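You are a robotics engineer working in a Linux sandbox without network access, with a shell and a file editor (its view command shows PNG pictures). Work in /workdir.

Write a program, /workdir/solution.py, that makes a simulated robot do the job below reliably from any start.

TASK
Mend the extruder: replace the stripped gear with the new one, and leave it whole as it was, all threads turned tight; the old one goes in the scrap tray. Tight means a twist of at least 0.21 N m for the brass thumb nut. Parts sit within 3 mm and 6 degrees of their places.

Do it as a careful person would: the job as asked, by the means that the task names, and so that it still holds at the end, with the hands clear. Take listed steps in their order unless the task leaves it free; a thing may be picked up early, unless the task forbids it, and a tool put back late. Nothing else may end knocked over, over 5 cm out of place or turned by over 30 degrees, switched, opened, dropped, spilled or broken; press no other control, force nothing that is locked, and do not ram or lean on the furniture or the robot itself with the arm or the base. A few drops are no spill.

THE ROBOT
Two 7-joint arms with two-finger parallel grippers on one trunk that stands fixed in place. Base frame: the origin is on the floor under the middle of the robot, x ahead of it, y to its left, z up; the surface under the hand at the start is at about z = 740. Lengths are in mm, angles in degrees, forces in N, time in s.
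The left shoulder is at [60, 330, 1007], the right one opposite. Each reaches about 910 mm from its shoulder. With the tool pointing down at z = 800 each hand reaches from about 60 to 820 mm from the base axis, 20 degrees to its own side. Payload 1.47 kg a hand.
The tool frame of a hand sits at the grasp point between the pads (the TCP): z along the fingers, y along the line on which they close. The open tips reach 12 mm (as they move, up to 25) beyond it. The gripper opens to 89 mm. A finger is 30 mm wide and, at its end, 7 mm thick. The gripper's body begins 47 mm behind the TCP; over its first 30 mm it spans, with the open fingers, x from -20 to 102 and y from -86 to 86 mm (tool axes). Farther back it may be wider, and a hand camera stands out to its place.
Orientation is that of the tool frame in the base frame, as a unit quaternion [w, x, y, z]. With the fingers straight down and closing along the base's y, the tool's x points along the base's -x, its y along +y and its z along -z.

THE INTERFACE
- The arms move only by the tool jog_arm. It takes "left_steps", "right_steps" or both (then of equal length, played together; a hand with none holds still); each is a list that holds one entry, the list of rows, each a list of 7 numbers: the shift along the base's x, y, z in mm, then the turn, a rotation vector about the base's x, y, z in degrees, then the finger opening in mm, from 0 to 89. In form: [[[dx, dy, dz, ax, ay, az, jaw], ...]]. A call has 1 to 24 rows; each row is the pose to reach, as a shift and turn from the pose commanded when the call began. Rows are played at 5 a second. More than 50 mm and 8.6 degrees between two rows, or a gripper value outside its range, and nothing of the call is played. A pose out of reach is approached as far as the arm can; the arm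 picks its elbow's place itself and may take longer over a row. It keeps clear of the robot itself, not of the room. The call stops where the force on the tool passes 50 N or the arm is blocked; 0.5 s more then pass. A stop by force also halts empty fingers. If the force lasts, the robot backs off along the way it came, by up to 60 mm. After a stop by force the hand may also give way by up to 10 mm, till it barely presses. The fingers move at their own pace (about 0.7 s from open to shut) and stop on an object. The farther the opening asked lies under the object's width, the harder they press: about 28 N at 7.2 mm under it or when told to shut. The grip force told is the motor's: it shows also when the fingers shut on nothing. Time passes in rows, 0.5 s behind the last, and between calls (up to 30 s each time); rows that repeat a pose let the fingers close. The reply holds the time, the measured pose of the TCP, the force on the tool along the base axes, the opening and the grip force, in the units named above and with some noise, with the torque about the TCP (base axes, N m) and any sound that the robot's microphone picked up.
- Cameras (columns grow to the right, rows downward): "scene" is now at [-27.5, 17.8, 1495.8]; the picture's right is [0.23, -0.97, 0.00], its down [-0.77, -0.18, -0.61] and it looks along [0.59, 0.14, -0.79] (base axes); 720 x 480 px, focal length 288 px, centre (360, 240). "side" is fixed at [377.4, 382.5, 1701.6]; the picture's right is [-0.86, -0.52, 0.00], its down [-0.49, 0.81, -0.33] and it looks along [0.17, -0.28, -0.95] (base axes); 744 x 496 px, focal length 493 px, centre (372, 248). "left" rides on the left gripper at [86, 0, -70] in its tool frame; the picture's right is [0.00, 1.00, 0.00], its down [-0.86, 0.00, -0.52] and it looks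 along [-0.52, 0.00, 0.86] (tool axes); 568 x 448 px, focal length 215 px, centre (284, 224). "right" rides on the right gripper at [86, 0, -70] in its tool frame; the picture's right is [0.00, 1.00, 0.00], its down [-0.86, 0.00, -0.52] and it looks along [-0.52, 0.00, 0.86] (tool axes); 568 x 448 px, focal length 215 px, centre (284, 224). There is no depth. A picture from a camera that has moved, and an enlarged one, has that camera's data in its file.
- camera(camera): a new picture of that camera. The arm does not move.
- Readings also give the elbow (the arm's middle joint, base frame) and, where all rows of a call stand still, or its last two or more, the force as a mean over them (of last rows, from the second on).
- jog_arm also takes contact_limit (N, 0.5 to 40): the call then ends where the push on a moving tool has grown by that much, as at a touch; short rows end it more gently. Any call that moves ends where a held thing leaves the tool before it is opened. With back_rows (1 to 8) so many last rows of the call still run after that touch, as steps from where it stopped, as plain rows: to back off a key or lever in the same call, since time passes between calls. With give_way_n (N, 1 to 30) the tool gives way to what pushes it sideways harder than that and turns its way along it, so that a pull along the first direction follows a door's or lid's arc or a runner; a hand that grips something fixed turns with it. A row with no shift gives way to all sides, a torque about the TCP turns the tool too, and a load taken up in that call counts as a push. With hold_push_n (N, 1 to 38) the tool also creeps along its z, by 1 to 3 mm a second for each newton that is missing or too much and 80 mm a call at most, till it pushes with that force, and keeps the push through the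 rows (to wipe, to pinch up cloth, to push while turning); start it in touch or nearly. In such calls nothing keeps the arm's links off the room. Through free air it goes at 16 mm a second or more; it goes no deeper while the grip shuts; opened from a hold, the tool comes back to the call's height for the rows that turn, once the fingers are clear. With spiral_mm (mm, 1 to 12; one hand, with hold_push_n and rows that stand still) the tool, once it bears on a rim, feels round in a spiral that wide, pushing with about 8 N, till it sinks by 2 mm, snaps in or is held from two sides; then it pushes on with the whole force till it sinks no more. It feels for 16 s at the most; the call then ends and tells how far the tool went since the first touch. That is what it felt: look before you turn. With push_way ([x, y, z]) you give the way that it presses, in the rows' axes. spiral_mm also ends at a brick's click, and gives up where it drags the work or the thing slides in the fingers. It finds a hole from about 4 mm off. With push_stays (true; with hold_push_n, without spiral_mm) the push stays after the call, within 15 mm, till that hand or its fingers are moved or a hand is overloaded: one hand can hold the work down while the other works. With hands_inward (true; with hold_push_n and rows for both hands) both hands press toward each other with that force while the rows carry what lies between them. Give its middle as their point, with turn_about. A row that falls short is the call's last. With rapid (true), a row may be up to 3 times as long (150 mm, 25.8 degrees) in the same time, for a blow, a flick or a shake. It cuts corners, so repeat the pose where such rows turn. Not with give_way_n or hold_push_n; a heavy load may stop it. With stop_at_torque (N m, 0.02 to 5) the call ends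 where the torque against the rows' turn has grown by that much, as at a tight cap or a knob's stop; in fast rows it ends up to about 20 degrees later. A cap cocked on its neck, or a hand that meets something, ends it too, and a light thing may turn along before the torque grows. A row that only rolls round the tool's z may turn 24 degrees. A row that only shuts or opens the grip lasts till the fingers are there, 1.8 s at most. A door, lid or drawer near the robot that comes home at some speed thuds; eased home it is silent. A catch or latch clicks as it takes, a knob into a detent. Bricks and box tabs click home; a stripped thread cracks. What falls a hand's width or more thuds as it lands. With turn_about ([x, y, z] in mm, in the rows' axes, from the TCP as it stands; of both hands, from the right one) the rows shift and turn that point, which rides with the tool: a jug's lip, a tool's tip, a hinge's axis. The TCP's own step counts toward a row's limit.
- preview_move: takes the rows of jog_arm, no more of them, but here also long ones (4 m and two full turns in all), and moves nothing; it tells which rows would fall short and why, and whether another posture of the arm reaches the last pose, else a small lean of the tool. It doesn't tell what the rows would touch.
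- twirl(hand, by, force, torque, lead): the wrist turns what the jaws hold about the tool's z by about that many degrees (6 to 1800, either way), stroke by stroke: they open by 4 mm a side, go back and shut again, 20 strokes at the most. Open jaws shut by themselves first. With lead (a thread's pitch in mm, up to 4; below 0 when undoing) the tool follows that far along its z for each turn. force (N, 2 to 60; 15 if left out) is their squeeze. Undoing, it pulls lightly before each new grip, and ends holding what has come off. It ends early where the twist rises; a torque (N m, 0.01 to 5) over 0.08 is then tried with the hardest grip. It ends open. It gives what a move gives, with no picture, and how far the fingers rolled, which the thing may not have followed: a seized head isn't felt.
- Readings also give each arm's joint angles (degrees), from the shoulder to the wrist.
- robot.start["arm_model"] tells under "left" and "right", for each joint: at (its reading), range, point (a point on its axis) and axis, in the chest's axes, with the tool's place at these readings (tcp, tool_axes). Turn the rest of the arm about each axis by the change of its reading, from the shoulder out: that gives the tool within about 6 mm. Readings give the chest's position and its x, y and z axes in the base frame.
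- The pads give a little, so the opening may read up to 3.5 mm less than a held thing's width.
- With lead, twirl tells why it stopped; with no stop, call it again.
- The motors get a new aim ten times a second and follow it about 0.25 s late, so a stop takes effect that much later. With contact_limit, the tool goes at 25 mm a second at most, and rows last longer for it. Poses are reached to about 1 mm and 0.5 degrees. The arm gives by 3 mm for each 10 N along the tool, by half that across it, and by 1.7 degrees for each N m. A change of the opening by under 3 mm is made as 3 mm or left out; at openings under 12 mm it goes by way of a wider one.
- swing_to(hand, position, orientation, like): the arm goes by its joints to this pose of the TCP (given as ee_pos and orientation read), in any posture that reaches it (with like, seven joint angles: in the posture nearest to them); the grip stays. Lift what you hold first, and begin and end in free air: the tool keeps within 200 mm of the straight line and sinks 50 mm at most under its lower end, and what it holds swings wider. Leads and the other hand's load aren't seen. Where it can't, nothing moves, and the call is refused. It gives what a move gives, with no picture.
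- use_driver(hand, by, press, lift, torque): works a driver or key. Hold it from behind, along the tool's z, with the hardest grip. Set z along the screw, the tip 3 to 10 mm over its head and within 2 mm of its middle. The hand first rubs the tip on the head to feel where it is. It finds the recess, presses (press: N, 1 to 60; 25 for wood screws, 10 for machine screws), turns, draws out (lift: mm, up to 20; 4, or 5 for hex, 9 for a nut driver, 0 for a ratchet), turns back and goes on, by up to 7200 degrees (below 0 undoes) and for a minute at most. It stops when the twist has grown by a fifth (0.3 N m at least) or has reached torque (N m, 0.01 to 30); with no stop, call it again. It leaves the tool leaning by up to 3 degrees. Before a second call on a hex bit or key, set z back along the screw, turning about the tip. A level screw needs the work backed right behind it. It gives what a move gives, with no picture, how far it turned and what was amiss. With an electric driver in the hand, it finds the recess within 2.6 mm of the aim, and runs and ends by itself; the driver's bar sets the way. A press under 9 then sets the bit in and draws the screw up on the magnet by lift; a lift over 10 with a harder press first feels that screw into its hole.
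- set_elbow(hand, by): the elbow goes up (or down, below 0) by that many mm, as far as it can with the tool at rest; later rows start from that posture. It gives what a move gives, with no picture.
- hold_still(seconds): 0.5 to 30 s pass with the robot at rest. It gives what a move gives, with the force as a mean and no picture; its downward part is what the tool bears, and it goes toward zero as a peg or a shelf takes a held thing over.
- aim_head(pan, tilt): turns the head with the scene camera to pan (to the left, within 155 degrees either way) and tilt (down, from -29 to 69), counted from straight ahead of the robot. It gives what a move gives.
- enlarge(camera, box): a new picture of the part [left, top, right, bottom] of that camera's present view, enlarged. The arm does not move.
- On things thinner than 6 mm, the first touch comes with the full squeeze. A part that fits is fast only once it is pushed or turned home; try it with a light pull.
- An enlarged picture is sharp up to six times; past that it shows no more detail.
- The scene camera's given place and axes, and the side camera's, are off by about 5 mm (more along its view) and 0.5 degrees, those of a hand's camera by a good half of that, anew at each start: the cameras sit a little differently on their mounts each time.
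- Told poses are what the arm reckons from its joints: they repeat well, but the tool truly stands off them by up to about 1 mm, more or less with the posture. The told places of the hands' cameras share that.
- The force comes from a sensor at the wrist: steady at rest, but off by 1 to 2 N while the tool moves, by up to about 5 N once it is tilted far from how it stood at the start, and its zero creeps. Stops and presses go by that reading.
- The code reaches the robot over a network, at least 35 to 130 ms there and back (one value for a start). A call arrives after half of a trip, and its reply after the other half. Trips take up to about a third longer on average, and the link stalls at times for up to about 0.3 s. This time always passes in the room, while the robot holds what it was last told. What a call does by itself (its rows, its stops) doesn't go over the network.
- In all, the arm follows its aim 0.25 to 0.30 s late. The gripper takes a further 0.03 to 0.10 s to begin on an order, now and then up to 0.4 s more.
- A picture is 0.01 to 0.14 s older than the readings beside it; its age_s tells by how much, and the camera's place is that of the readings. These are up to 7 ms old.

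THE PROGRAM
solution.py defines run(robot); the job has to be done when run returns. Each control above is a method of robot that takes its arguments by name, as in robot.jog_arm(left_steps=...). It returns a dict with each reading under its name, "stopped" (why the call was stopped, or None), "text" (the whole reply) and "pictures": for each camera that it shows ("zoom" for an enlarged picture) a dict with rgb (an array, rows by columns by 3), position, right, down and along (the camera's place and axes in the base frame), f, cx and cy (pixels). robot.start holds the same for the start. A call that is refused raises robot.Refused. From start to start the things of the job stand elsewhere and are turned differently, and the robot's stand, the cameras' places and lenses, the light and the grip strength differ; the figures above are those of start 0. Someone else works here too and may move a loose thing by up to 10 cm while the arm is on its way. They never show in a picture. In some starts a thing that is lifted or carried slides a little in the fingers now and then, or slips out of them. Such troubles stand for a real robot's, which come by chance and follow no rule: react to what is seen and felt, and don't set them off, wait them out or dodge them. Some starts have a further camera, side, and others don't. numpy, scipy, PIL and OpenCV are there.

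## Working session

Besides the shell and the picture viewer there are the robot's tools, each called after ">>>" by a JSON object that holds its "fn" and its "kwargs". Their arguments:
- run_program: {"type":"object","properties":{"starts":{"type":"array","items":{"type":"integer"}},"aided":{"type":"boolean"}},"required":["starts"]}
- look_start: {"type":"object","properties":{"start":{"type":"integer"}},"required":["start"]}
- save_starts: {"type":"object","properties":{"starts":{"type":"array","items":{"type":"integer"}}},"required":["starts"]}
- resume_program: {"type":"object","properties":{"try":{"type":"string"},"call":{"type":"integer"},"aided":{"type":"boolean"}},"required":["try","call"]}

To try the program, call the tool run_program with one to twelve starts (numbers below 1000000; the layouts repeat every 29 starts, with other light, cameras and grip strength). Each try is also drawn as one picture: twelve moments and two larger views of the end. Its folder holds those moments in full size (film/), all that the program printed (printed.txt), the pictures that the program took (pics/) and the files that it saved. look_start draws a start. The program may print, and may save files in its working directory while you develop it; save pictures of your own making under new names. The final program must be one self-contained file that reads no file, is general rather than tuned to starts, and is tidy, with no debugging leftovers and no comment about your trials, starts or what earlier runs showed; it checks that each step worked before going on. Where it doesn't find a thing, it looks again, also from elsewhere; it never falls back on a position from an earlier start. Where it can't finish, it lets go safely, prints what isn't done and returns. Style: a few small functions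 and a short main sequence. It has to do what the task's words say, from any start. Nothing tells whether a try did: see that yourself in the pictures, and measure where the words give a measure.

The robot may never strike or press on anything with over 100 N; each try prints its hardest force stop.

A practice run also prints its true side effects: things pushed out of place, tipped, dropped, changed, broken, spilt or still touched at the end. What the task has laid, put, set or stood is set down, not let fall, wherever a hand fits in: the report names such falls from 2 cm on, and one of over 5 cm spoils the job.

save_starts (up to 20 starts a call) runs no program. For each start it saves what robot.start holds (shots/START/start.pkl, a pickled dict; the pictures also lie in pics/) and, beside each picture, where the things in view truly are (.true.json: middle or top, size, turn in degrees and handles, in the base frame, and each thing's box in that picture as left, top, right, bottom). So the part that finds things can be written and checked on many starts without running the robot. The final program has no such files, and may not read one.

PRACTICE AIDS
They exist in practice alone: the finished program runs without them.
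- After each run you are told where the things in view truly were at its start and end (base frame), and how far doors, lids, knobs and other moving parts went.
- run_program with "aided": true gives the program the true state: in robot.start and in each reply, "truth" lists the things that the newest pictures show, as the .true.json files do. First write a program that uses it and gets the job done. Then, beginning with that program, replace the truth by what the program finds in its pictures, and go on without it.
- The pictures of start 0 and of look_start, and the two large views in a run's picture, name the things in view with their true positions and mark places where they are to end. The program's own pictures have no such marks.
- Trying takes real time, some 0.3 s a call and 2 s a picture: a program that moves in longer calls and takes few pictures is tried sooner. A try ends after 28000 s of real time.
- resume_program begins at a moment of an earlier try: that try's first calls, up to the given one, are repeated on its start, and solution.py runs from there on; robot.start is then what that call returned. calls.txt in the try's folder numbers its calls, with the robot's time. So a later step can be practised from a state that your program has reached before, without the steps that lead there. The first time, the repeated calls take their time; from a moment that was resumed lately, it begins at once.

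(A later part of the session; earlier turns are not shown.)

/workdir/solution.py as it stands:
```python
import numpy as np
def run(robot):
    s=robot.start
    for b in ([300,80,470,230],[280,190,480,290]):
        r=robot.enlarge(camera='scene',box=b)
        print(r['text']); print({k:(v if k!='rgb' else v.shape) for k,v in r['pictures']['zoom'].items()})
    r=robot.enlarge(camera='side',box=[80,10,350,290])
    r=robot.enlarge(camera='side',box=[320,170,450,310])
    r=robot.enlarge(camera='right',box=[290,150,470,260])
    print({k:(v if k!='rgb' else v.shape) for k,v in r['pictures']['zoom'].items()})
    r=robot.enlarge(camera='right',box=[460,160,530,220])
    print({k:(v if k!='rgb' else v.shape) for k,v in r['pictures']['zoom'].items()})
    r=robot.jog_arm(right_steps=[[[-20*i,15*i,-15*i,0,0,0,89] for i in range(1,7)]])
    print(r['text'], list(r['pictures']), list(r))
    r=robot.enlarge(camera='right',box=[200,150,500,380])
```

>>> {"fn": "run_program", "kwargs": {"starts": [0], "aided": true}}

```text
start 0: the program ran to its end; ended at 2 s after 8 calls; force stops 0; side effects: none; picture: runs/003_start0/film.png
truly, at the start (base frame, mm): new gear middle [526.0, 336.0, 753.0], turned -160.0 degrees; large drive gear middle [533.0, 60.0, 828.0], turned -90.0 degrees; gear bridge middle [533.0, 90.0, 844.0], turned -90.0 degrees; brass thumb nut middle [533.0, 163.0, 855.0], turned -90.0 degrees; brass thumb nut middle [533.0, 17.0, 855.0], turned -90.0 degrees; stripped gear middle [533.0, 96.0, 818.0], turned -90.0 degrees; scrap tray top [588.0, -135.0, 744.0], turned -90.0 degrees; scrap tray middle [588.0, -135.0, 751.0], turned -90.0 degrees
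truly, at the end (base frame, mm): new gear middle [526.0, 336.0, 753.0], turned -160.0 degrees; idler bushing middle [533.0, 96.0, 835.0], turned -90.0 degrees; large drive gear middle [533.0, 60.0, 828.0], turned -90.0 degrees; gear bridge middle [533.0, 90.0, 844.0], turned -90.0 degrees; brass thumb nut middle [533.0, 163.0, 855.0], turned -90.0 degrees; brass thumb nut middle [533.0, 17.0, 855.0], turned -90.0 degrees; stripped gear middle [533.0, 96.0, 818.0], turned -90.0 degrees; scrap tray top [588.0, -135.0, 744.0], turned -90.0 degrees; scrap tray middle [588.0, -135.0, 751.0], turned -90.0 degrees
3.20 times; it has an f, cx and cy of its own
{'position': array([ -27.4,   17.8, 1495.8]), 'right': array([ 0.2325, -0.9726,  0.    ]), 'down': array([-0.7729, -0.1848, -0.6071]), 'along': array([ 0.5904,  0.1412, -0.7946]), 'f': 920.1, 'cx': 280.0, 'cy': 512.0, 'age_s': 0.028, 'rgb': (480, 720, 3)}
3.60 times; it has an f, cx and cy of its own
{'position': array([ -27.5,   17.8, 1495.8]), 'right': array([ 0.2325, -0.9726,  0.    ]), 'down': array([-0.7728, -0.1848, -0.6071]), 'along': array([ 0.5904,  0.1412, -0.7946]), 'f': 1035.1, 'cx': 288.0, 'cy': 240.0, 'age_s': 0.054, 'rgb': (480, 720, 3)}
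{'position': array([ 373. ,  -58.5, 1112.7]), 'right': array([-2.0e-04,  1.0e+00,  1.5e-03]), 'down': array([ 8.557e-01, -5.000e-04,  5.174e-01]), 'along': array([ 0.5174,  0.0013, -0.8557]), 'f': 678.2, 'cx': -18.9, 'cy': 284.0, 'age_s': 0.048, 'rgb': (448, 568, 3)}
{'position': array([ 373. ,  -58.5, 1112.7]), 'right': array([-2.0e-04,  1.0e+00,  1.5e-03]), 'down': array([ 8.558e-01, -5.000e-04,  5.173e-01]), 'along': array([ 0.5173,  0.0013, -0.8558]), 'f': 1604.8, 'cx': -1291.5, 'cy': 477.9, 'age_s': 0.041, 'rgb': (448, 568, 3)}
clock: 2.1
left_ee_pos: [320.7, 224.2, 1148.6]
left_orientation: [0.001, 0.001, 1.0, 0.0]
left_ft_force: [-0.1, 0.1, -0.4]
left_torque: [-0.01, -0.03, 0.0]
left_finger_gap: 88.8
left_finger_force: 0.0
left_joint angles: [62.3, -40.2, -23.2, 117.5, -15.0, 100.0, -138.5]
left_elbow: [7.0, 474.9, 1262.1]
right_ee_pos: [339.2, 31.6, 951.7]
right_orientation: [0.0, 0.001, 1.0, -0.001]
right_ft_force: [0.4, -0.1, 0.1]
right_torque: [0.02, 0.05, -0.01]
right_finger_gap: 88.8
right_finger_force: 0.0
right_joint angles: [37.5, -1.5, 14.8, 121.2, 0.4, 60.3, -127.8]
right_elbow: [85.9, -293.0, 1301.0]
right joints allow a turn about the tool's z of: [300.0, -40.0]
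chest position: [0.2, 0.0, 1006.8]
chest axes: [[1.0, 0.0, 0.0], [0.0, 1.0, 0.0], [0.0, 0.0, 1.0]]
head pan, tilt: [13.4, 52.6] [] ['stopped', 'text', 'clock', 'left_ee_pos', 'left_orientation', 'left_ft_force', 'left_torque', 'left_finger_gap', 'left_finger_force', 'left_joint angles', 'left_elbow', 'right_ee_pos', 'right_orientation', 'right_ft_force', 'right_torque', 'right_finger_gap', 'right_finger_force', 'right_joint angles', 'right_elbow', "right joints allow a turn about the tool's z of", 'chest position', 'chest axes', 'head pan, tilt', 'truth', 'pictures']
```

View /workdir/mine/m_scene.png

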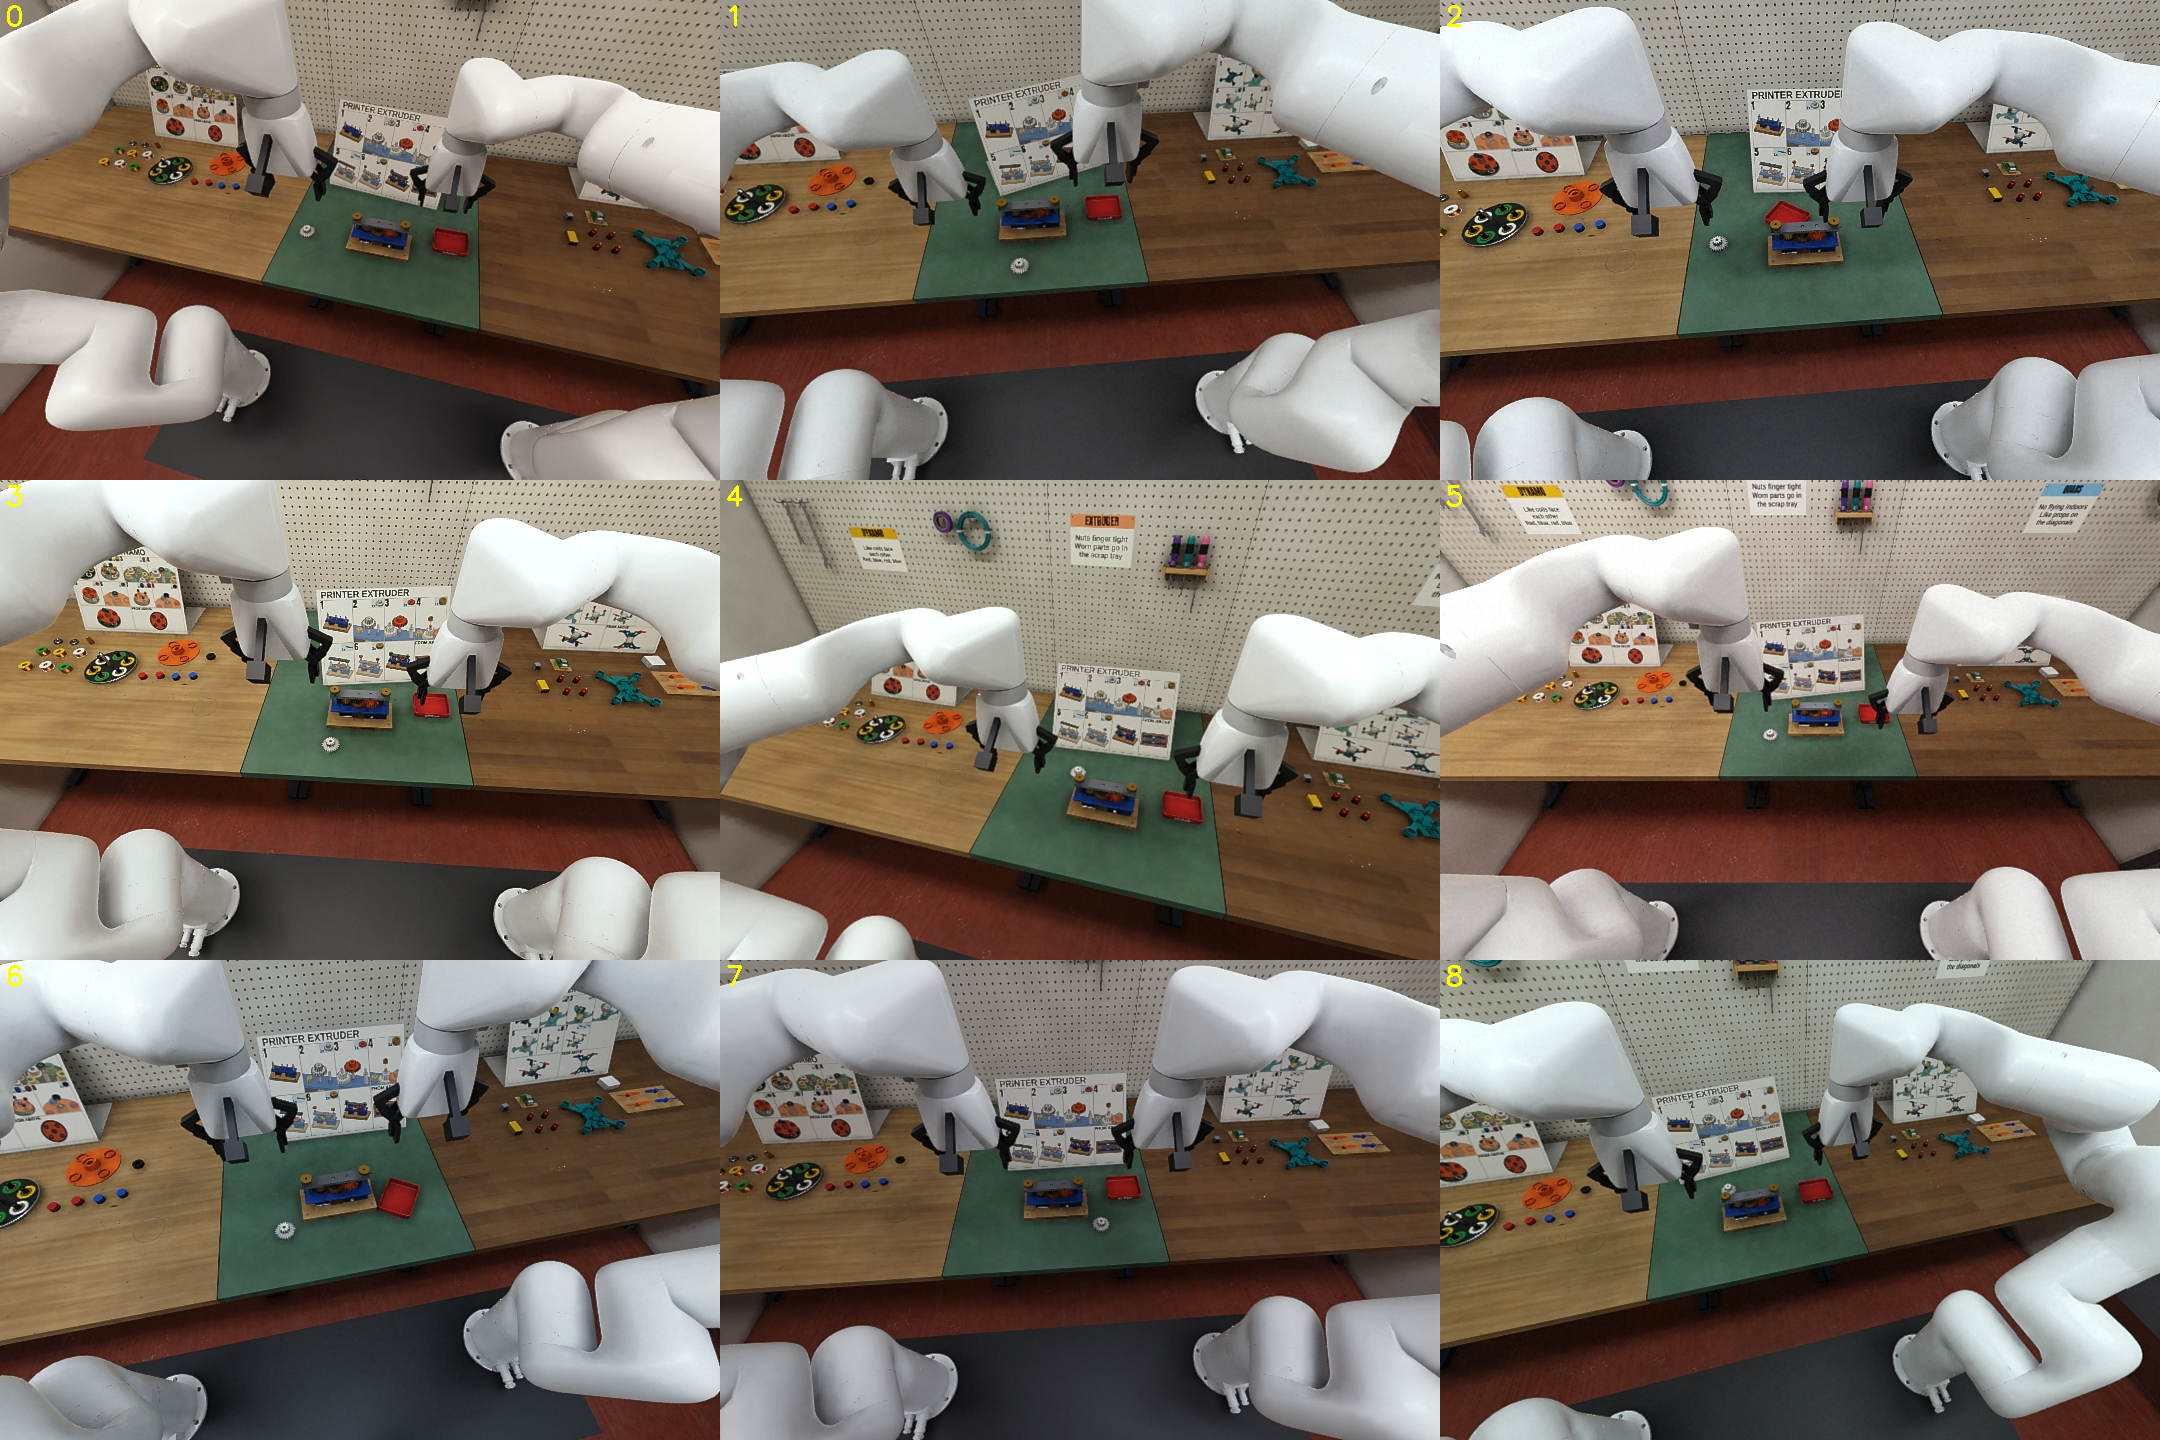

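View /workdir/mine/m_right.png

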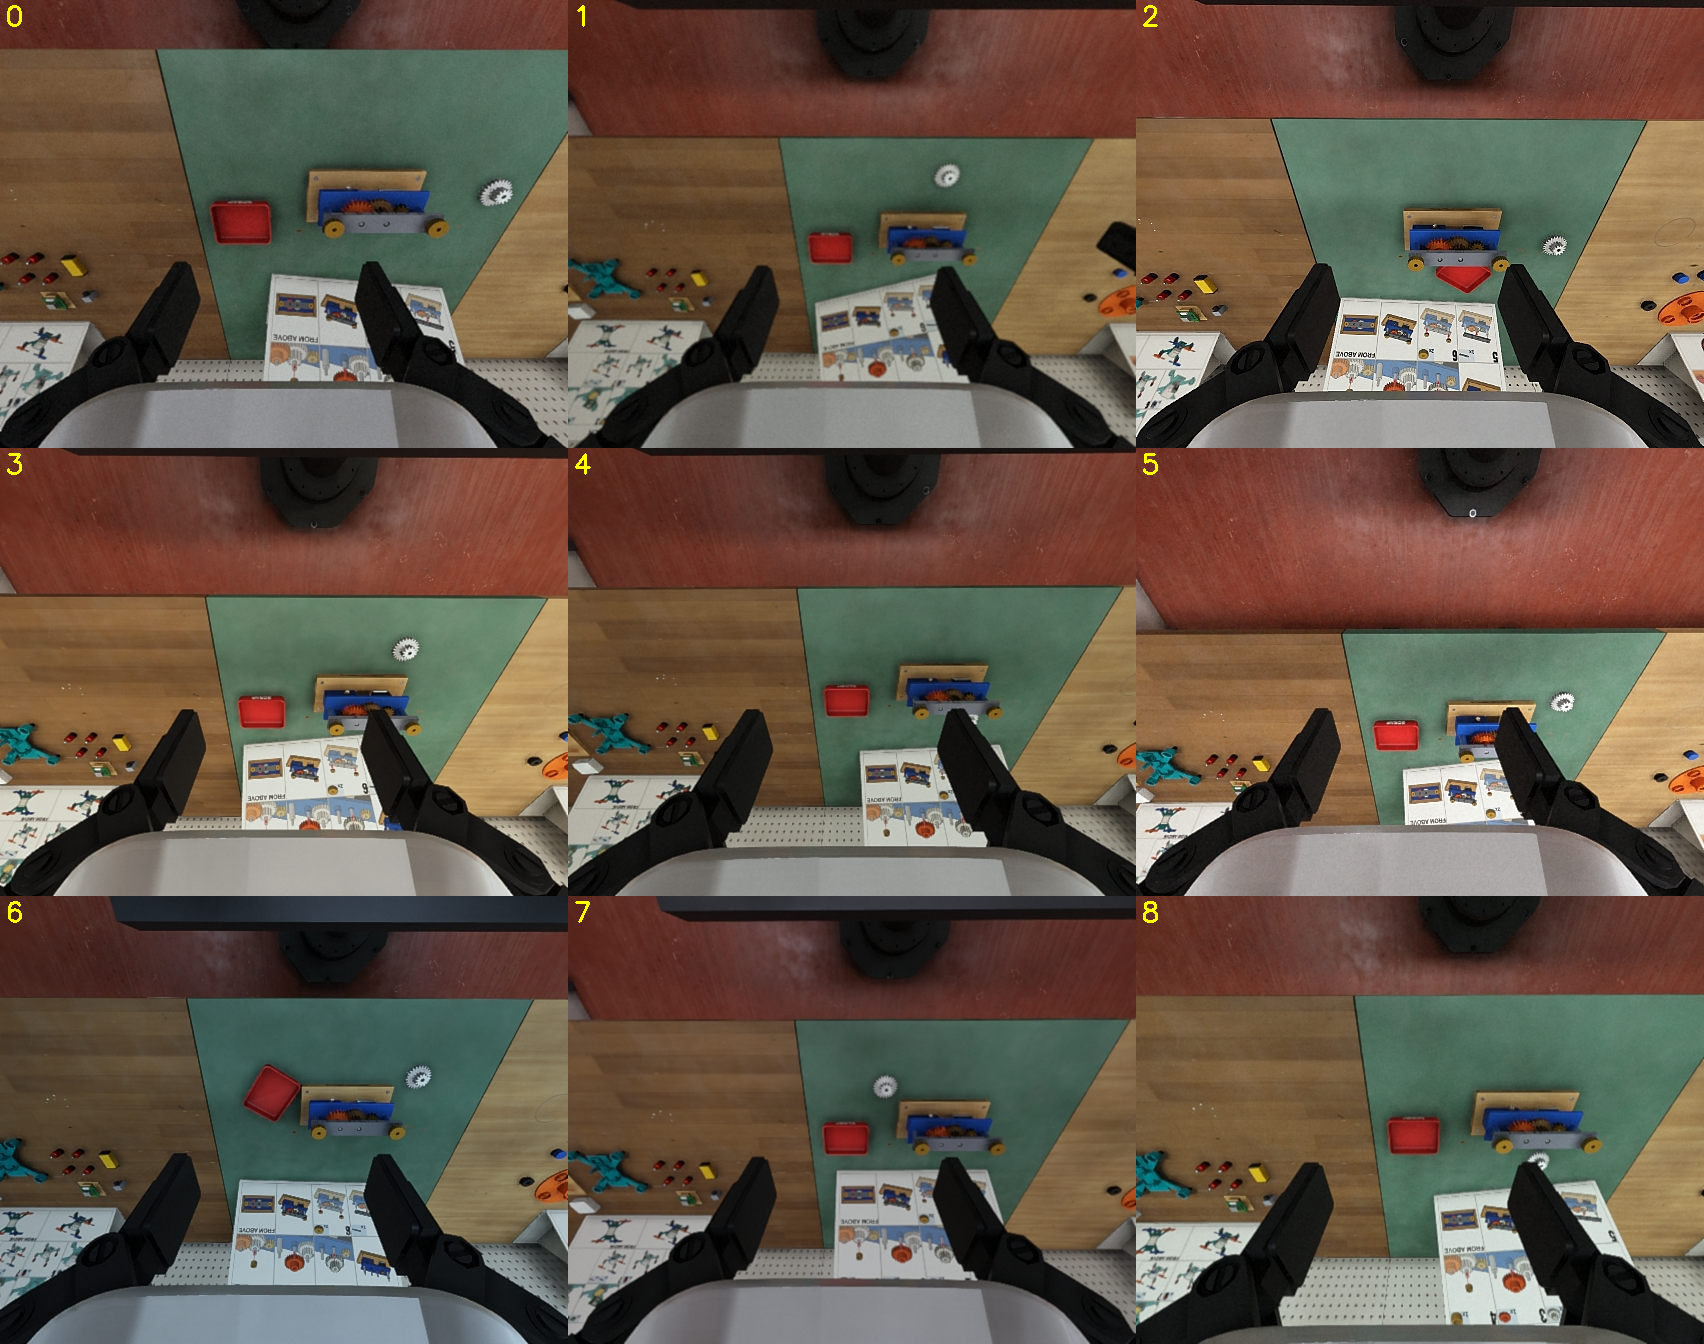

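```bash
cd /workdir; ls runs/003_start0 runs/003_start0/pics; cat runs/003_start0/calls.txt; python3 - <<'E'
import pickle,numpy as np
for s in range(29):
    d=pickle.load(open(f'shots/{s}/start.pkl','rb'))
    for h in ('left','right'):
        p=d['pictures'][h]
        print(s,h,np.round(p['position']-d[h+'_ee_pos'],1),p['along'],p['f'],p['rgb'].shape,end=' | ')
    print()
E
```

```text
runs/003_start0:
calls.txt
film
film.png
pics
printed.txt
solution.py

runs/003_start0/pics:
000_left.json
000_left.png
000_right.json
000_right.png
000_scene.json
000_scene.png
000_side.json
000_side.png
001_zoom.json
001_zoom.png
002_zoom.json
002_zoom.png
003_zoom.json
003_zoom.png
004_zoom.json
004_zoom.png
005_zoom.json
005_zoom.png
006_zoom.json
006_zoom.png
008_zoom.json
008_zoom.png
1 0.1 s enlarge
2 0.1 s enlarge
3 0.2 s enlarge
4 0.2 s enlarge
5 0.3 s enlarge
6 0.3 s enlarge
7 2.1 s jog_arm
8 2.2 s enlarge
0 left [-86.5   0.2  70.8] [ 0.5188  0.0011 -0.8549] 214.9 (448, 568, 3) | 0 right [-86.4  -0.1  70.8] [ 0.5173  0.0013 -0.8558] 214.9 (448, 568, 3) | 
1 left [-86.4   0.1  70.7] [ 5.158e-01  2.000e-04 -8.567e-01] 214.9 (448, 568, 3) | 1 right [-85.6   0.3  69.6] [ 0.5185 -0.0017 -0.8551] 214.9 (448, 568, 3) | 
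2 left [-86.6   0.   70.9] [ 0.5172 -0.0018 -0.8559] 214.9 (448, 568, 3) | 2 right [-86.5   0.   70.5] [ 5.194e-01  4.000e-04 -8.546e-01] 214.9 (448, 568, 3) | 
3 left [-86.3  -0.4  71. ] [ 0.5173  0.     -0.8558] 214.9 (448, 568, 3) | 3 right [-86.2  -0.3  71.2] [ 5.17e-01 -6.00e-04 -8.56e-01] 214.9 (448, 568, 3) | 
4 left [-86.    0.1  71.2] [ 5.17e-01 -1.00e-04 -8.56e-01] 214.9 (448, 568, 3) | 4 right [-86.    0.1  70.9] [ 5.175e-01 -8.000e-04 -8.557e-01] 214.9 (448, 568, 3) | 
5 left [-86.1   0.3  70.8] [ 5.179e-01 -3.000e-04 -8.555e-01] 214.9 (448, 568, 3) | 5 right [-86.6  -0.1  70.7] [ 0.5178  0.     -0.8554] 214.9 (448, 568, 3) | 
6 left [-86.2  -0.1  71.1] [ 0.5164 -0.0009 -0.8563] 214.9 (448, 568, 3) | 6 right [-86.5   0.2  71.4] [ 0.5156 -0.0024 -0.8569] 214.9 (448, 568, 3) | 
7 left [-86.6   0.1  71.3] [ 0.5164 -0.0025 -0.8563] 214.9 (448, 568, 3) | 7 right [-86.2   0.1  71. ] [ 0.5172 -0.     -0.8559] 214.9 (448, 568, 3) | 
8 left [-86.2   0.3  70.6] [ 5.180e-01 -3.000e-04 -8.554e-01] 214.9 (448, 568, 3) | 8 right [-86.    0.3  71.1] [ 5.165e-01  8.000e-04 -8.563e-01] 214.9 (448, 568, 3) | 
9 left [-85.9  -0.6  71.4] [ 0.5156  0.002  -0.8568] 214.9 (448, 568, 3) | 9 right [-86.2   0.   71. ] [ 0.5179 -0.0038 -0.8554] 214.9 (448, 568, 3) | 
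10 left [-86.6  -0.3  70.8] [ 0.5188  0.0025 -0.8548] 214.9 (448, 568, 3) | 10 right [-86.   -0.2  70.9] [ 5.177e-01  6.000e-04 -8.556e-01] 214.9 (448, 568, 3) | 
11 left [-85.8  -0.1  71. ] [ 0.5161 -0.0015 -0.8566] 214.9 (448, 568, 3) | 11 right [-86.   -0.2  71. ] [ 5.165e-01 -7.000e-04 -8.563e-01] 214.9 (448, 568, 3) | 
12 left [-86.2  -0.1  71. ] [ 5.160e-01 -7.000e-04 -8.566e-01] 214.9 (448, 568, 3) | 12 right [-86.5   0.3  70.6] [ 0.5167 -0.0009 -0.8562] 214.9 (448, 568, 3) | 
13 left [-86.    0.1  70.9] [ 5.175e-01 -4.000e-04 -8.557e-01] 214.9 (448, 568, 3) | 13 right [-86.    0.1  71.3] [ 5.150e-01 -6.000e-04 -8.572e-01] 214.9 (448, 568, 3) | 
14 left [-86.4  -0.1  70.6] [ 0.5181  0.003  -0.8553] 214.9 (448, 568, 3) | 14 right [-86.2   0.1  71. ] [ 0.5163  0.0024 -0.8564] 214.9 (448, 568, 3) | 
15 left [-86.2  -0.3  71. ] [ 5.159e-01  3.000e-04 -8.567e-01] 214.9 (448, 568, 3) | 15 right [-86.5   0.   70.8] [ 5.177e-01 -3.000e-04 -8.556e-01] 214.9 (448, 568, 3) | 
16 left [-86.3  -0.1  70.8] [ 5.174e-01  5.000e-04 -8.558e-01] 214.9 (448, 568, 3) | 16 right [-86.2   0.1  70.6] [ 5.171e-01 -4.000e-04 -8.560e-01] 214.9 (448, 568, 3) | 
17 left [-86.1  -0.4  70.8] [ 0.5176  0.0012 -0.8556] 214.9 (448, 568, 3) | 17 right [-85.8   0.2  71. ] [ 5.171e-01 -2.000e-04 -8.560e-01] 214.9 (448, 568, 3) | 
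18 left [-86.1  -0.2  70.6] [ 0.5172  0.001  -0.8559] 214.9 (448, 568, 3) | 18 right [-86.2  -0.2  70.2] [ 5.175e-01  2.000e-04 -8.557e-01] 214.9 (448, 568, 3) | 
19 left [-86.2   0.2  71.2] [ 0.516  -0.0012 -0.8566] 214.9 (448, 568, 3) | 19 right [-86.5   0.3  71. ] [ 0.5174 -0.0023 -0.8557] 214.9 (448, 568, 3) | 
20 left [-86.3   0.2  70.8] [ 5.181e-01 -8.000e-04 -8.553e-01] 214.9 (448, 568, 3) | 20 right [-86.6   0.1  70.8] [ 0.5177 -0.0011 -0.8556] 214.9 (448, 568, 3) | 
21 left [-86.4   0.1  70.9] [ 0.5184 -0.     -0.8551] 214.9 (448, 568, 3) | 21 right [-86.1  -0.2  71. ] [ 0.5165 -0.0017 -0.8563] 214.9 (448, 568, 3) | 
22 left [-86.2  -0.1  70.7] [ 5.17e-01 -6.00e-04 -8.56e-01] 214.9 (448, 568, 3) | 22 right [-86.4  -0.2  70.9] [ 0.5178 -0.0019 -0.8554] 214.9 (448, 568, 3) | 
23 left [-86.2  -0.1  71. ] [ 5.157e-01  4.000e-04 -8.568e-01] 214.9 (448, 568, 3) | 23 right [-86.3   0.   70.7] [ 5.168e-01 -1.000e-04 -8.562e-01] 214.9 (448, 568, 3) | 
24 left [-86.2   0.   70.6] [ 5.162e-01 -3.000e-04 -8.565e-01] 214.9 (448, 568, 3) | 24 right [-86.4   0.2  70.7] [ 5.166e-01 -3.000e-04 -8.562e-01] 214.9 (448, 568, 3) | 
25 left [-86.1  -0.1  70.8] [ 0.5181 -0.0014 -0.8554] 214.9 (448, 568, 3) | 25 right [-86.2  -0.3  70.5] [ 0.5195 -0.0011 -0.8544] 214.9 (448, 568, 3) | 
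26 left [-86.4  -0.2  70.9] [ 5.159e-01 -8.000e-04 -8.567e-01] 214.9 (448, 568, 3) | 26 right [-86.2   0.6  70.8] [ 0.5151 -0.0023 -0.8572] 214.9 (448, 568, 3) | 
27 left [-86.4  -0.1  70.8] [ 0.5187  0.0027 -0.855 ] 214.9 (448, 568, 3) | 27 right [-86.    0.2  70.7] [ 0.5162 -0.0011 -0.8565] 214.9 (448, 568, 3) | 
28 left [-86.3  -0.1  70.9] [ 0.517   0.0014 -0.856 ] 214.9 (448, 568, 3) | 28 right [-86.2   0.3  70.6] [ 5.171e-01 -2.000e-04 -8.560e-01] 214.9 (448, 568, 3) | 
```

```bash
cd /workdir; python3 - <<'E'
import cv2,numpy as np
ims=[cv2.imread(f'runs/003_start0/pics/00{i}_zoom.png') for i in (1,2,3,4,5,6,8)]
W,H=744,496
out=np.zeros((H*3,W*3,3),np.uint8)
for i,m in enumerate(ims):
    out[(i//3)*H:(i//3)*H+m.shape[0],(i%3)*W:(i%3)*W+m.shape[1]]=m
cv2.imwrite('mine/z.png',out)
E
```

```text
(no output)
```

View /workdir/mine/z.png

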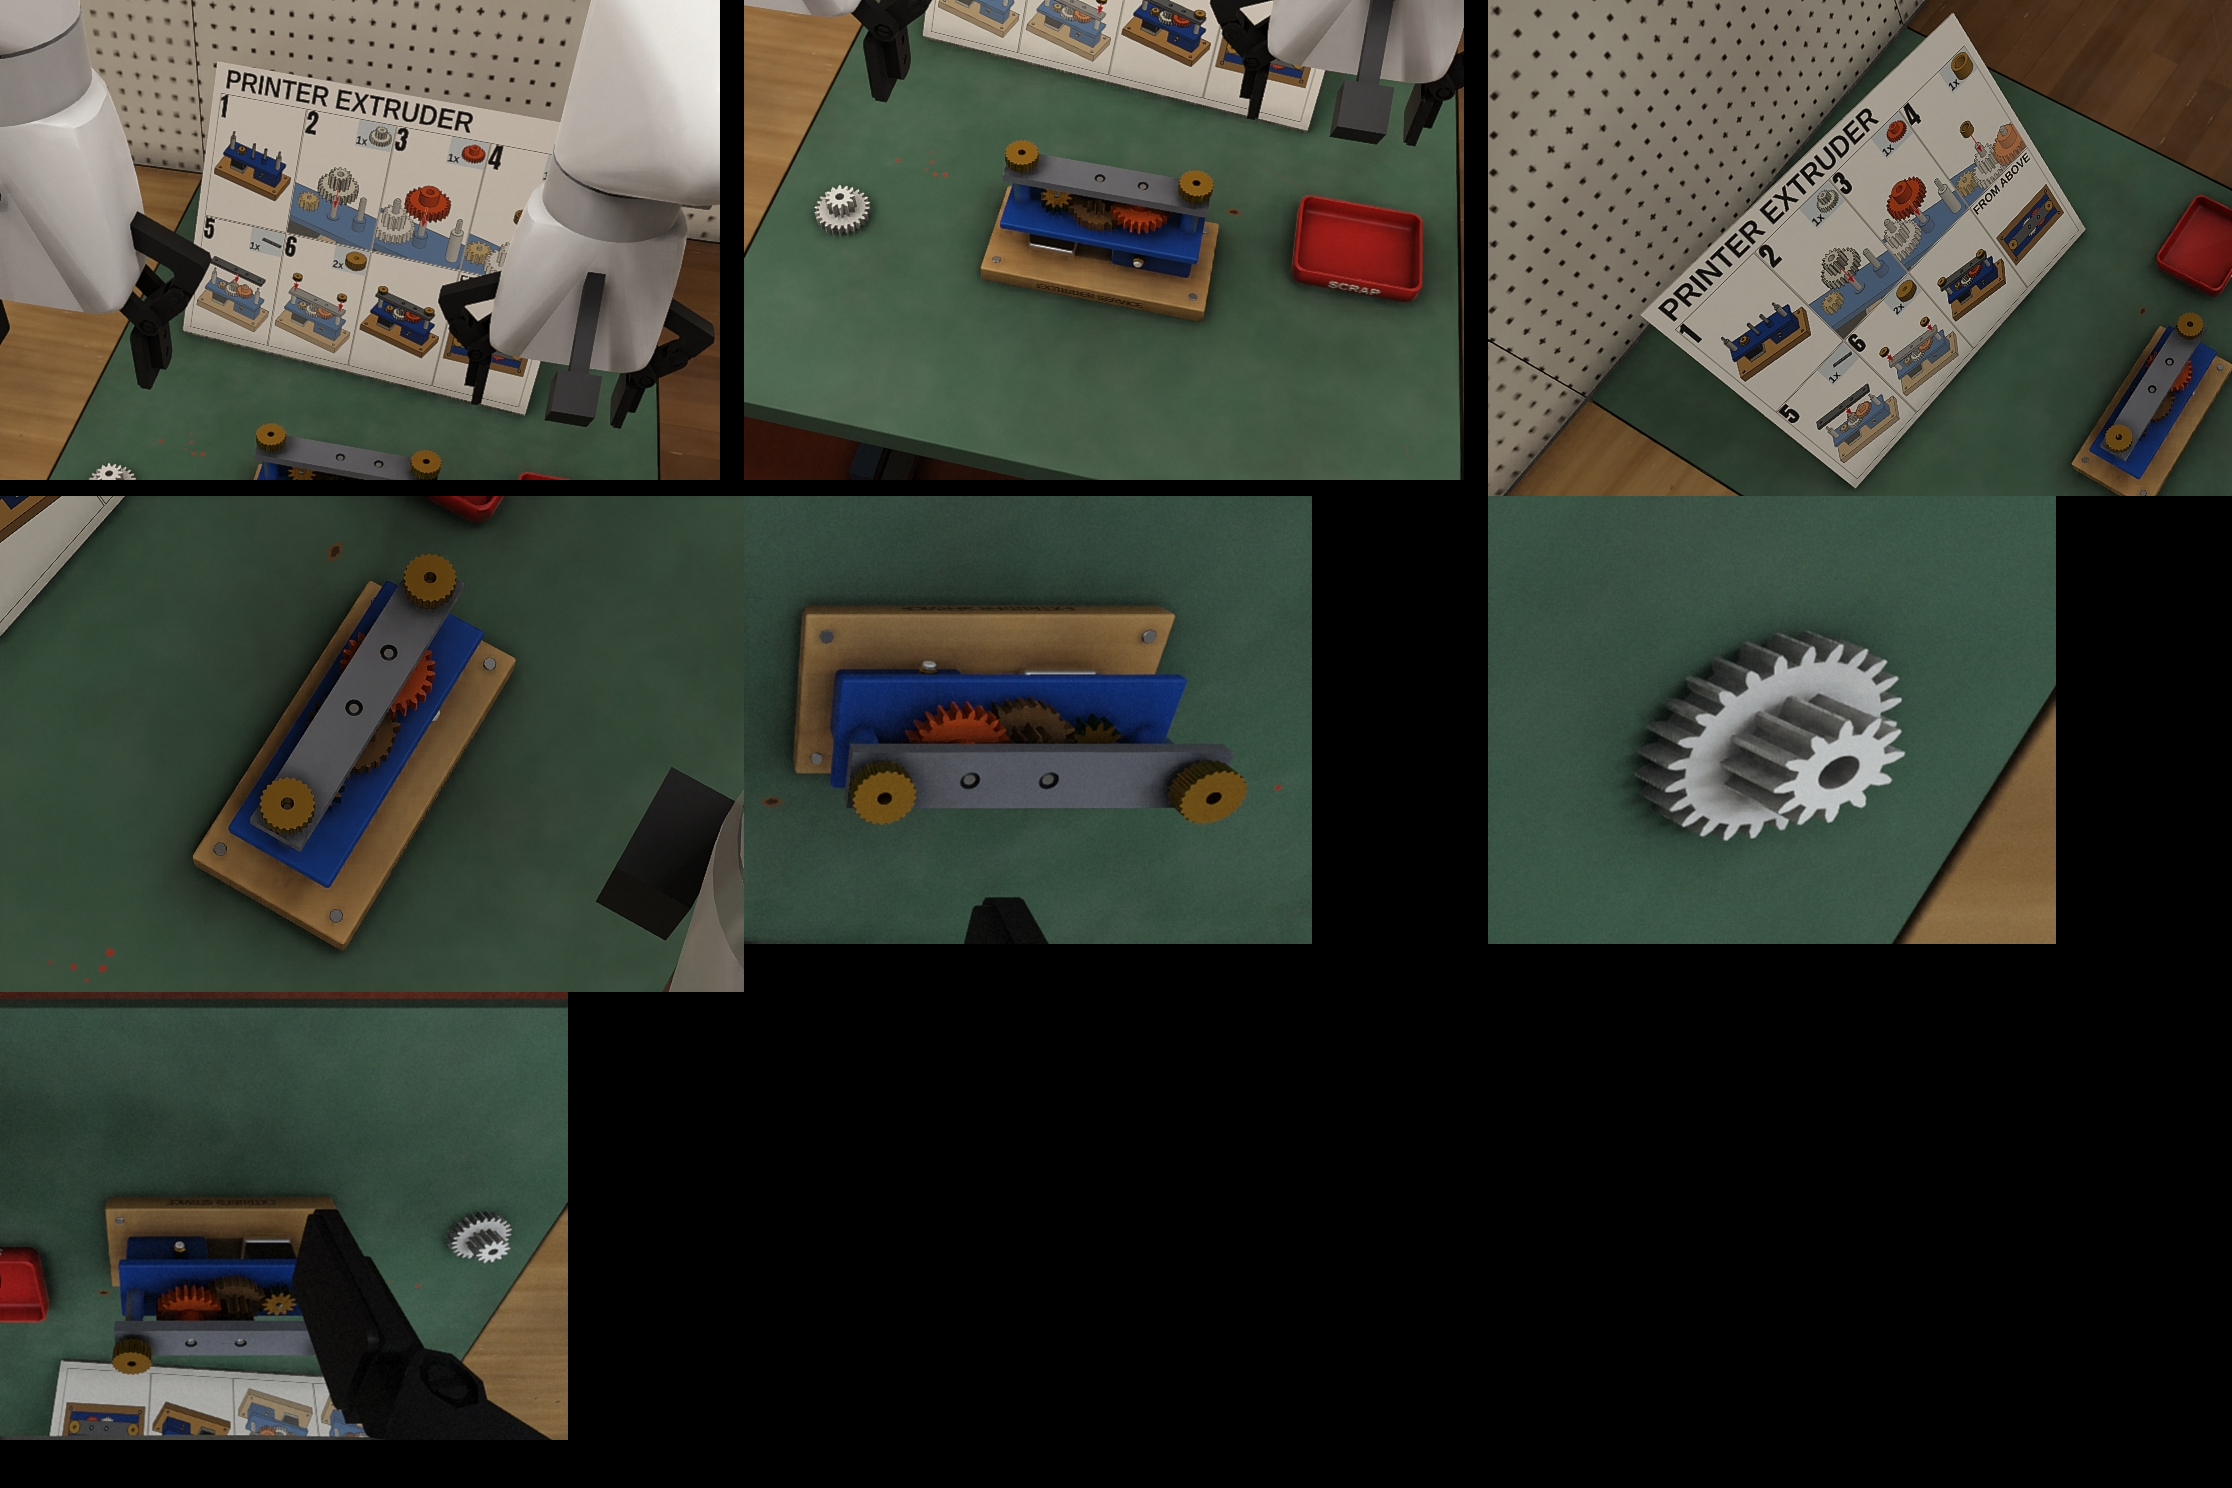

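```bash
cd /workdir; mkdir -p dev; cat > dev/lib.py <<'E'
import numpy as np, cv2, time
from scipy.spatial.transform import Rotation as Rot
np.set_printoptions(precision=2,suppress=True,linewidth=200)
DOWN=Rot.from_matrix(np.diag([-1.,1,-1]))
def ori(yaw=0,pitch=0):
    return Rot.from_euler('z',yaw,degrees=True)*Rot.from_euler('y',-pitch,degrees=True)*DOWN
class Arm:
    def __init__(s,robot,hand):
        s.r=robot;s.h=hand;s.last=robot.start;s.jaw=min(89,robot.start[hand+'_finger_gap']+.2)
    @property
    def p(s): return np.array(s.last[s.h+'_ee_pos'])
    @property
    def R(s):
        w,x,y,z=s.last[s.h+'_orientation']; return Rot.from_quat([x,y,z,w])
    @property
    def F(s): return np.array(s.last[s.h+'_ft_force'])
    def show(s,tag=''):
        l=s.last;h=s.h
        e=(s.R*DOWN.inv()).as_euler('zyx',degrees=True)
        extra=[t for t in l['text'].split('\n') if not t.startswith(('left_','right_','chest','head','clock','left joints','right joints'))]
        print(f"{tag:14s} t={l['clock']:.1f} p={s.p} e={e} F={s.F} T={np.array(l[h+'_torque'])} gap={l[h+'_finger_gap']} gf={l[h+'_finger_force']} q={np.round(l[h+'_joint angles']).astype(int)} stop={l['stopped']} {extra}")
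    def jog(s,rows,**k):
        s.last=s.r.jog_arm(**{s.h+'_steps':[[[float(v) for v in r] for r in rows]]},**k); s.jaw=rows[-1][6]; return s.last
    def go(s,p=None,R=None,jaw=None,step=40,ang=8,**k):
        jaw=s.jaw if jaw is None else jaw
        while True:
            d=np.zeros(3) if p is None else np.array(p,float)-s.p
            w=np.zeros(3) if R is None else np.degrees((R*s.R.inv()).as_rotvec())
            n=max(1,int(np.ceil(max(np.linalg.norm(d)/step,np.linalg.norm(w)/ang))))
            s.jog([[*(d*i/n),*(w*i/n),jaw] for i in range(1,min(n,24)+1)],**k)
            if n<=24 or s.last['stopped']: return s.last
    def rel(s,d=(0,0,0),w=(0,0,0),jaw=None,n=None,**k):
        jaw=s.jaw if jaw is None else jaw
        d=np.array(d,float);w=np.array(w,float)
        n=n or max(1,int(np.ceil(max(np.linalg.norm(d)/30,np.linalg.norm(w)/8))))
        return s.jog([[*(d*i/n),*(w*i/n),jaw] for i in range(1,n+1)],**k)
    def grip(s,jaw): return s.jog([[0,0,0,0,0,0,jaw]]*2)
    def cam(s):
        s.last=s.r.camera(camera=s.h); return s.last['pictures'][s.h]
    def zoom(s,P,half):
        """enlarged picture round world point P, half-width in mm"""
        R=s.R.as_matrix(); c=s.p+R@np.array([86.2,0,-70.9])
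        al=R@np.array([-.517,0,.856]);dn=R@np.array([-.856,0,-.517]);rt=R[:,1]
        d=np.array(P)-c;z=d@al;u=284+214.9*(d@rt)/z;v=224+214.9*(d@dn)/z
        w=max(47,214.9*half/z);h=w*448/568
        u=np.clip(u,w,568-w);v=np.clip(v,h,448-h)
        r=s.r.enlarge(camera=s.h,box=[int(u-w),int(v-h),int(u+w),int(v+h)])
        s.truth=r.get('truth')
        return r['pictures']['zoom']
    def call(s,name,**k):
        s.last=getattr(s.r,name)(hand=s.h,**k); return s.last
def truth(r):
    for t in r.get('truth') or []:
        if 'centre' in t: print('     T',t['name'],t['centre'],t['size'],t['yaw'],t['tilt'],t['foot_top_z'])
E
cat > dev/e1.py <<'E'
def run(robot):
    a=Arm(robot,'right'); l=Arm(robot,'left')
    print(robot.start['truth'])
    l.go([250,380,1148]); l.show()
    a.last=l.last
    r=robot.enlarge(camera='side',box=[90,110,240,260])
    a.go([560,90,1000],ori(0,25)); a.show(); a.cam()
    a.zoom([800,160,880],90); a.zoom([800,20,880],90); a.zoom([760,160,790],90);a.zoom([760,20,790],90)
    a.go([430,90,900],ori(0,25)); 
    a.go([440,90,790],ori(0,50)); a.show(); a.cam()
    a.zoom([533,90,825],95)
    a.zoom([533,96,825],45);a.zoom([533,50,825],45); a.zoom([533,140,825],45)
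    truth({'truth':a.truth})
E
cat dev/lib.py dev/e1.py > solution.py
cat > dev/m.py <<'E'
import sys,cv2,numpy as np,glob
# m.py out cols scale files...
out,cols,sc=sys.argv[1],int(sys.argv[2]),float(sys.argv[3])
ims=[]
for f in sys.argv[4:]:
    m=cv2.imread(f); m=cv2.resize(m,None,fx=sc,fy=sc,interpolation=cv2.INTER_AREA)
    cv2.putText(m,f.split('/')[-1][:-4],(3,14),0,0.45,(0,255,255),1); ims.append(m)
W=max(m.shape[1] for m in ims);H=max(m.shape[0] for m in ims)
o=np.zeros((H*((len(ims)+cols-1)//cols),W*cols,3),np.uint8)
for i,m in enumerate(ims): o[(i//cols)*H:(i//cols)*H+m.shape[0],(i%cols)*W:(i%cols)*W+m.shape[1]]=m
cv2.imwrite(out,o)
E
```

```text
(no output)
```

>>> {"fn": "run_program", "kwargs": {"starts": [0], "aided": true}}

```text
start 0: the program crashed; ended at 3 s after 4 calls; force stops 0; side effects: none; picture: runs/004_start0/film.png
truly, at the start (base frame, mm): new gear middle [526.0, 336.0, 753.0], turned -160.0 degrees; large drive gear middle [533.0, 60.0, 828.0], turned -90.0 degrees; gear bridge middle [533.0, 90.0, 844.0], turned -90.0 degrees; brass thumb nut middle [533.0, 163.0, 855.0], turned -90.0 degrees; brass thumb nut middle [533.0, 17.0, 855.0], turned -90.0 degrees; stripped gear middle [533.0, 96.0, 818.0], turned -90.0 degrees; scrap tray top [588.0, -135.0, 744.0], turned -90.0 degrees; scrap tray middle [588.0, -135.0, 751.0], turned -90.0 degrees
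truly, at the end (base frame, mm): new gear middle [526.0, 336.0, 753.0], turned -160.0 degrees; large drive gear middle [533.0, 60.0, 828.0], turned -90.0 degrees; gear bridge middle [533.0, 90.0, 844.0], turned -90.0 degrees; brass thumb nut middle [533.0, 163.0, 855.0], turned -90.0 degrees; brass thumb nut middle [533.0, 17.0, 855.0], turned -90.0 degrees; stripped gear middle [533.0, 96.0, 818.0], turned -90.0 degrees; scrap tray top [588.0, -135.0, 744.0], turned -90.0 degrees; extruder leaflet middle [852.0, 117.0, 873.0], turned -96.0 degrees; scrap tray middle [588.0, -135.0, 751.0], turned -90.0 degrees
[{'name': 'new gear', 'centre': [526.0, 336.0, 753.0], 'size': [51.0, 51.0, 26.0], 'yaw': -160.0, 'tilt': 0, 'foot_top_z': [740.0, 766.0]}, {'name': 'large drive gear', 'centre': [533.0, 60.0, 828.0], 'size': [51.0, 51.0, 22.0], 'yaw': -90.0, 'tilt': 0, 'foot_top_z': [817.0, 839.0]}, {'name': 'gear bridge', 'centre': [533.0, 90.0, 844.0], 'size': [172.0, 30.0, 8.0], 'yaw': -90.0, 'tilt': 0, 'foot_top_z': [840.0, 848.0]}, {'name': 'brass thumb nut', 'centre': [533.0, 163.0, 855.0], 'size': [28.0, 28.0, 15.0], 'yaw': -90.0, 'tilt': 0, 'foot_top_z': [848.0, 863.0]}, {'name': 'brass thumb nut', 'centre': [533.0, 17.0, 855.0], 'size': [28.0, 28.0, 15.0], 'yaw': -90.0, 'tilt': 0, 'foot_top_z': [848.0, 863.0]}, {'name': 'stripped gear', 'centre': [533.0, 96.0, 818.0], 'size': [51.0, 51.0, 26.0], 'yaw': -90.0, 'tilt': 0, 'foot_top_z': [805.0, 831.0]}, {'name': 'scrap tray', 'top': [588.0, -135.0, 744.0], 'size': [100.0, 80.0], 'yaw': -90.0}, {'name': 'scrap tray', 'centre': [588.0, -135.0, 751.0], 'size': [110.0, 90.0, 22.0], 'yaw': -90.0, 'tilt': 0, 'foot_top_z': [740.0, 762.0]}]
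               t=1.8 p=[ 249.   380.  1147.9] e=[-0.   -0.11 -0.11] F=[ 0.3  0.1 -0.2] T=[-0.02  0.05  0.01] gap=88.8 gf=0.0 q=[  53  -64  -24  124  -24  116 -149] stop=None []
               t=3.4 p=[ 560.2   90.1 1001.1] e=[ -0.22 -24.96   0.07] F=[ 0.1  0.5 -0.3] T=[-0.06 -0.02 -0.03] gap=88.8 gf=0.1 q=[  39   22    7   89  -25   53 -122] stop=None []
Traceback (most recent call last):
  File "solution.py", line 62, in run
    a.zoom([800,160,880],90); a.zoom([800,20,880],90); a.zoom([760,160,790],90);a.zoom([760,20,790],90)
    ~~~~~~^^^^^^^^^^^^^^^^^^
  File "solution.py", line 42, in zoom
    R=s.R.as_matrix(); c=s.p+R@np.array([86.2,0,-70.9])
      ^^^
  File "solution.py", line 14, in R
    w,x,y,z=s.last[s.h+'_orientation']; return Rot.from_quat([x,y,z,w])
            ~~~~~~^^^^^^^^^^^^^^^^^^^^
KeyError: 'right_orientation'
```

```bash
cd /workdir; python3 - <<'E'
s=open('dev/lib.py').read()
s=s.replace("s.last=s.r.camera(camera=s.h); return s.last['pictures'][s.h]","r=s.r.camera(camera=s.h); s.truth=r.get('truth'); return r['pictures'][s.h]")
open('dev/lib.py','w').write(s)
E
sed -i "/print(robot.start\['truth'\])/d" dev/e1.py; cat dev/lib.py dev/e1.py > solution.py
```

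```text
(no output)
```

>>> {"fn": "run_program", "kwargs": {"starts": [0], "aided": true}}

```text
start 0: the program ran to its end; ended at 8 s after 15 calls; force stops 0; side effects: none; picture: runs/005_start0/film.png
truly, at the start (base frame, mm): new gear middle [526.0, 336.0, 753.0], turned -160.0 degrees; large drive gear middle [533.0, 60.0, 828.0], turned -90.0 degrees; gear bridge middle [533.0, 90.0, 844.0], turned -90.0 degrees; brass thumb nut middle [533.0, 163.0, 855.0], turned -90.0 degrees; brass thumb nut middle [533.0, 17.0, 855.0], turned -90.0 degrees; stripped gear middle [533.0, 96.0, 818.0], turned -90.0 degrees; scrap tray top [588.0, -135.0, 744.0], turned -90.0 degrees; scrap tray middle [588.0, -135.0, 751.0], turned -90.0 degrees
truly, at the end (base frame, mm): new gear middle [526.0, 336.0, 753.0], turned -160.0 degrees; idler bushing middle [533.0, 96.0, 835.0], turned -90.0 degrees; large drive gear middle [533.0, 60.0, 828.0], turned -90.0 degrees; gear bridge middle [533.0, 90.0, 844.0], turned -90.0 degrees; brass thumb nut middle [533.0, 163.0, 855.0], turned -90.0 degrees; brass thumb nut middle [533.0, 17.0, 855.0], turned -90.0 degrees; stripped gear middle [533.0, 96.0, 818.0], turned -90.0 degrees; scrap tray top [588.0, -135.0, 744.0], turned -90.0 degrees; scrap tray middle [588.0, -135.0, 751.0], turned -90.0 degrees; extruder leaflet middle [852.0, 117.0, 873.0], turned -96.0 degrees
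               t=2.4 p=[ 249.7  379.8 1147.7] e=[ 0.   -0.11 -0.  ] F=[ 0.   0.3 -0.1] T=[-0.05  0.    0.01] gap=88.8 gf=0.0 q=[  54  -64  -24  123  -24  116 -149] stop=None []
               t=4.8 p=[ 560.7   89.2 1001.2] e=[ -0.27 -24.96  -0.18] F=[-0.1  0.3 -0.1] T=[-0.05 -0.02 -0.03] gap=88.8 gf=0.1 q=[  39   22    7   89  -26   54 -122] stop=None []
               t=8.1 p=[440.7  89.7 790.3] e=[ -0.16 -50.05  -0.08] F=[ 0.7  0.1 -0.1] T=[-0.01  0.02 -0.01] gap=88.8 gf=0.1 q=[ 62  28  -5 120 -89  39 -44] stop=None []
     T new gear [526.0, 336.0, 753.0] [51.0, 51.0, 26.0] -160.0 0 [740.0, 766.0]
     T idler bushing [533.0, 96.0, 835.0] [15.0, 15.0, 8.0] -90.0 0 [831.0, 839.0]
     T large drive gear [533.0, 60.0, 828.0] [51.0, 51.0, 22.0] -90.0 0 [817.0, 839.0]
     T gear bridge [533.0, 90.0, 844.0] [172.0, 30.0, 8.0] -90.0 0 [840.0, 848.0]
     T brass thumb nut [533.0, 163.0, 855.0] [28.0, 28.0, 15.0] -90.0 0 [848.0, 863.0]
     T brass thumb nut [533.0, 17.0, 855.0] [28.0, 28.0, 15.0] -90.0 0 [848.0, 863.0]
     T stripped gear [533.0, 96.0, 818.0] [51.0, 51.0, 26.0] -90.0 0 [805.0, 831.0]
     T scrap tray [588.0, -135.0, 751.0] [110.0, 90.0, 22.0] -90.0 0 [740.0, 762.0]
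     T extruder leaflet [852.0, 117.0, 873.0] [420.0, 193.0, 265.0] -96.0 0 [740.0, 1005.0]
```

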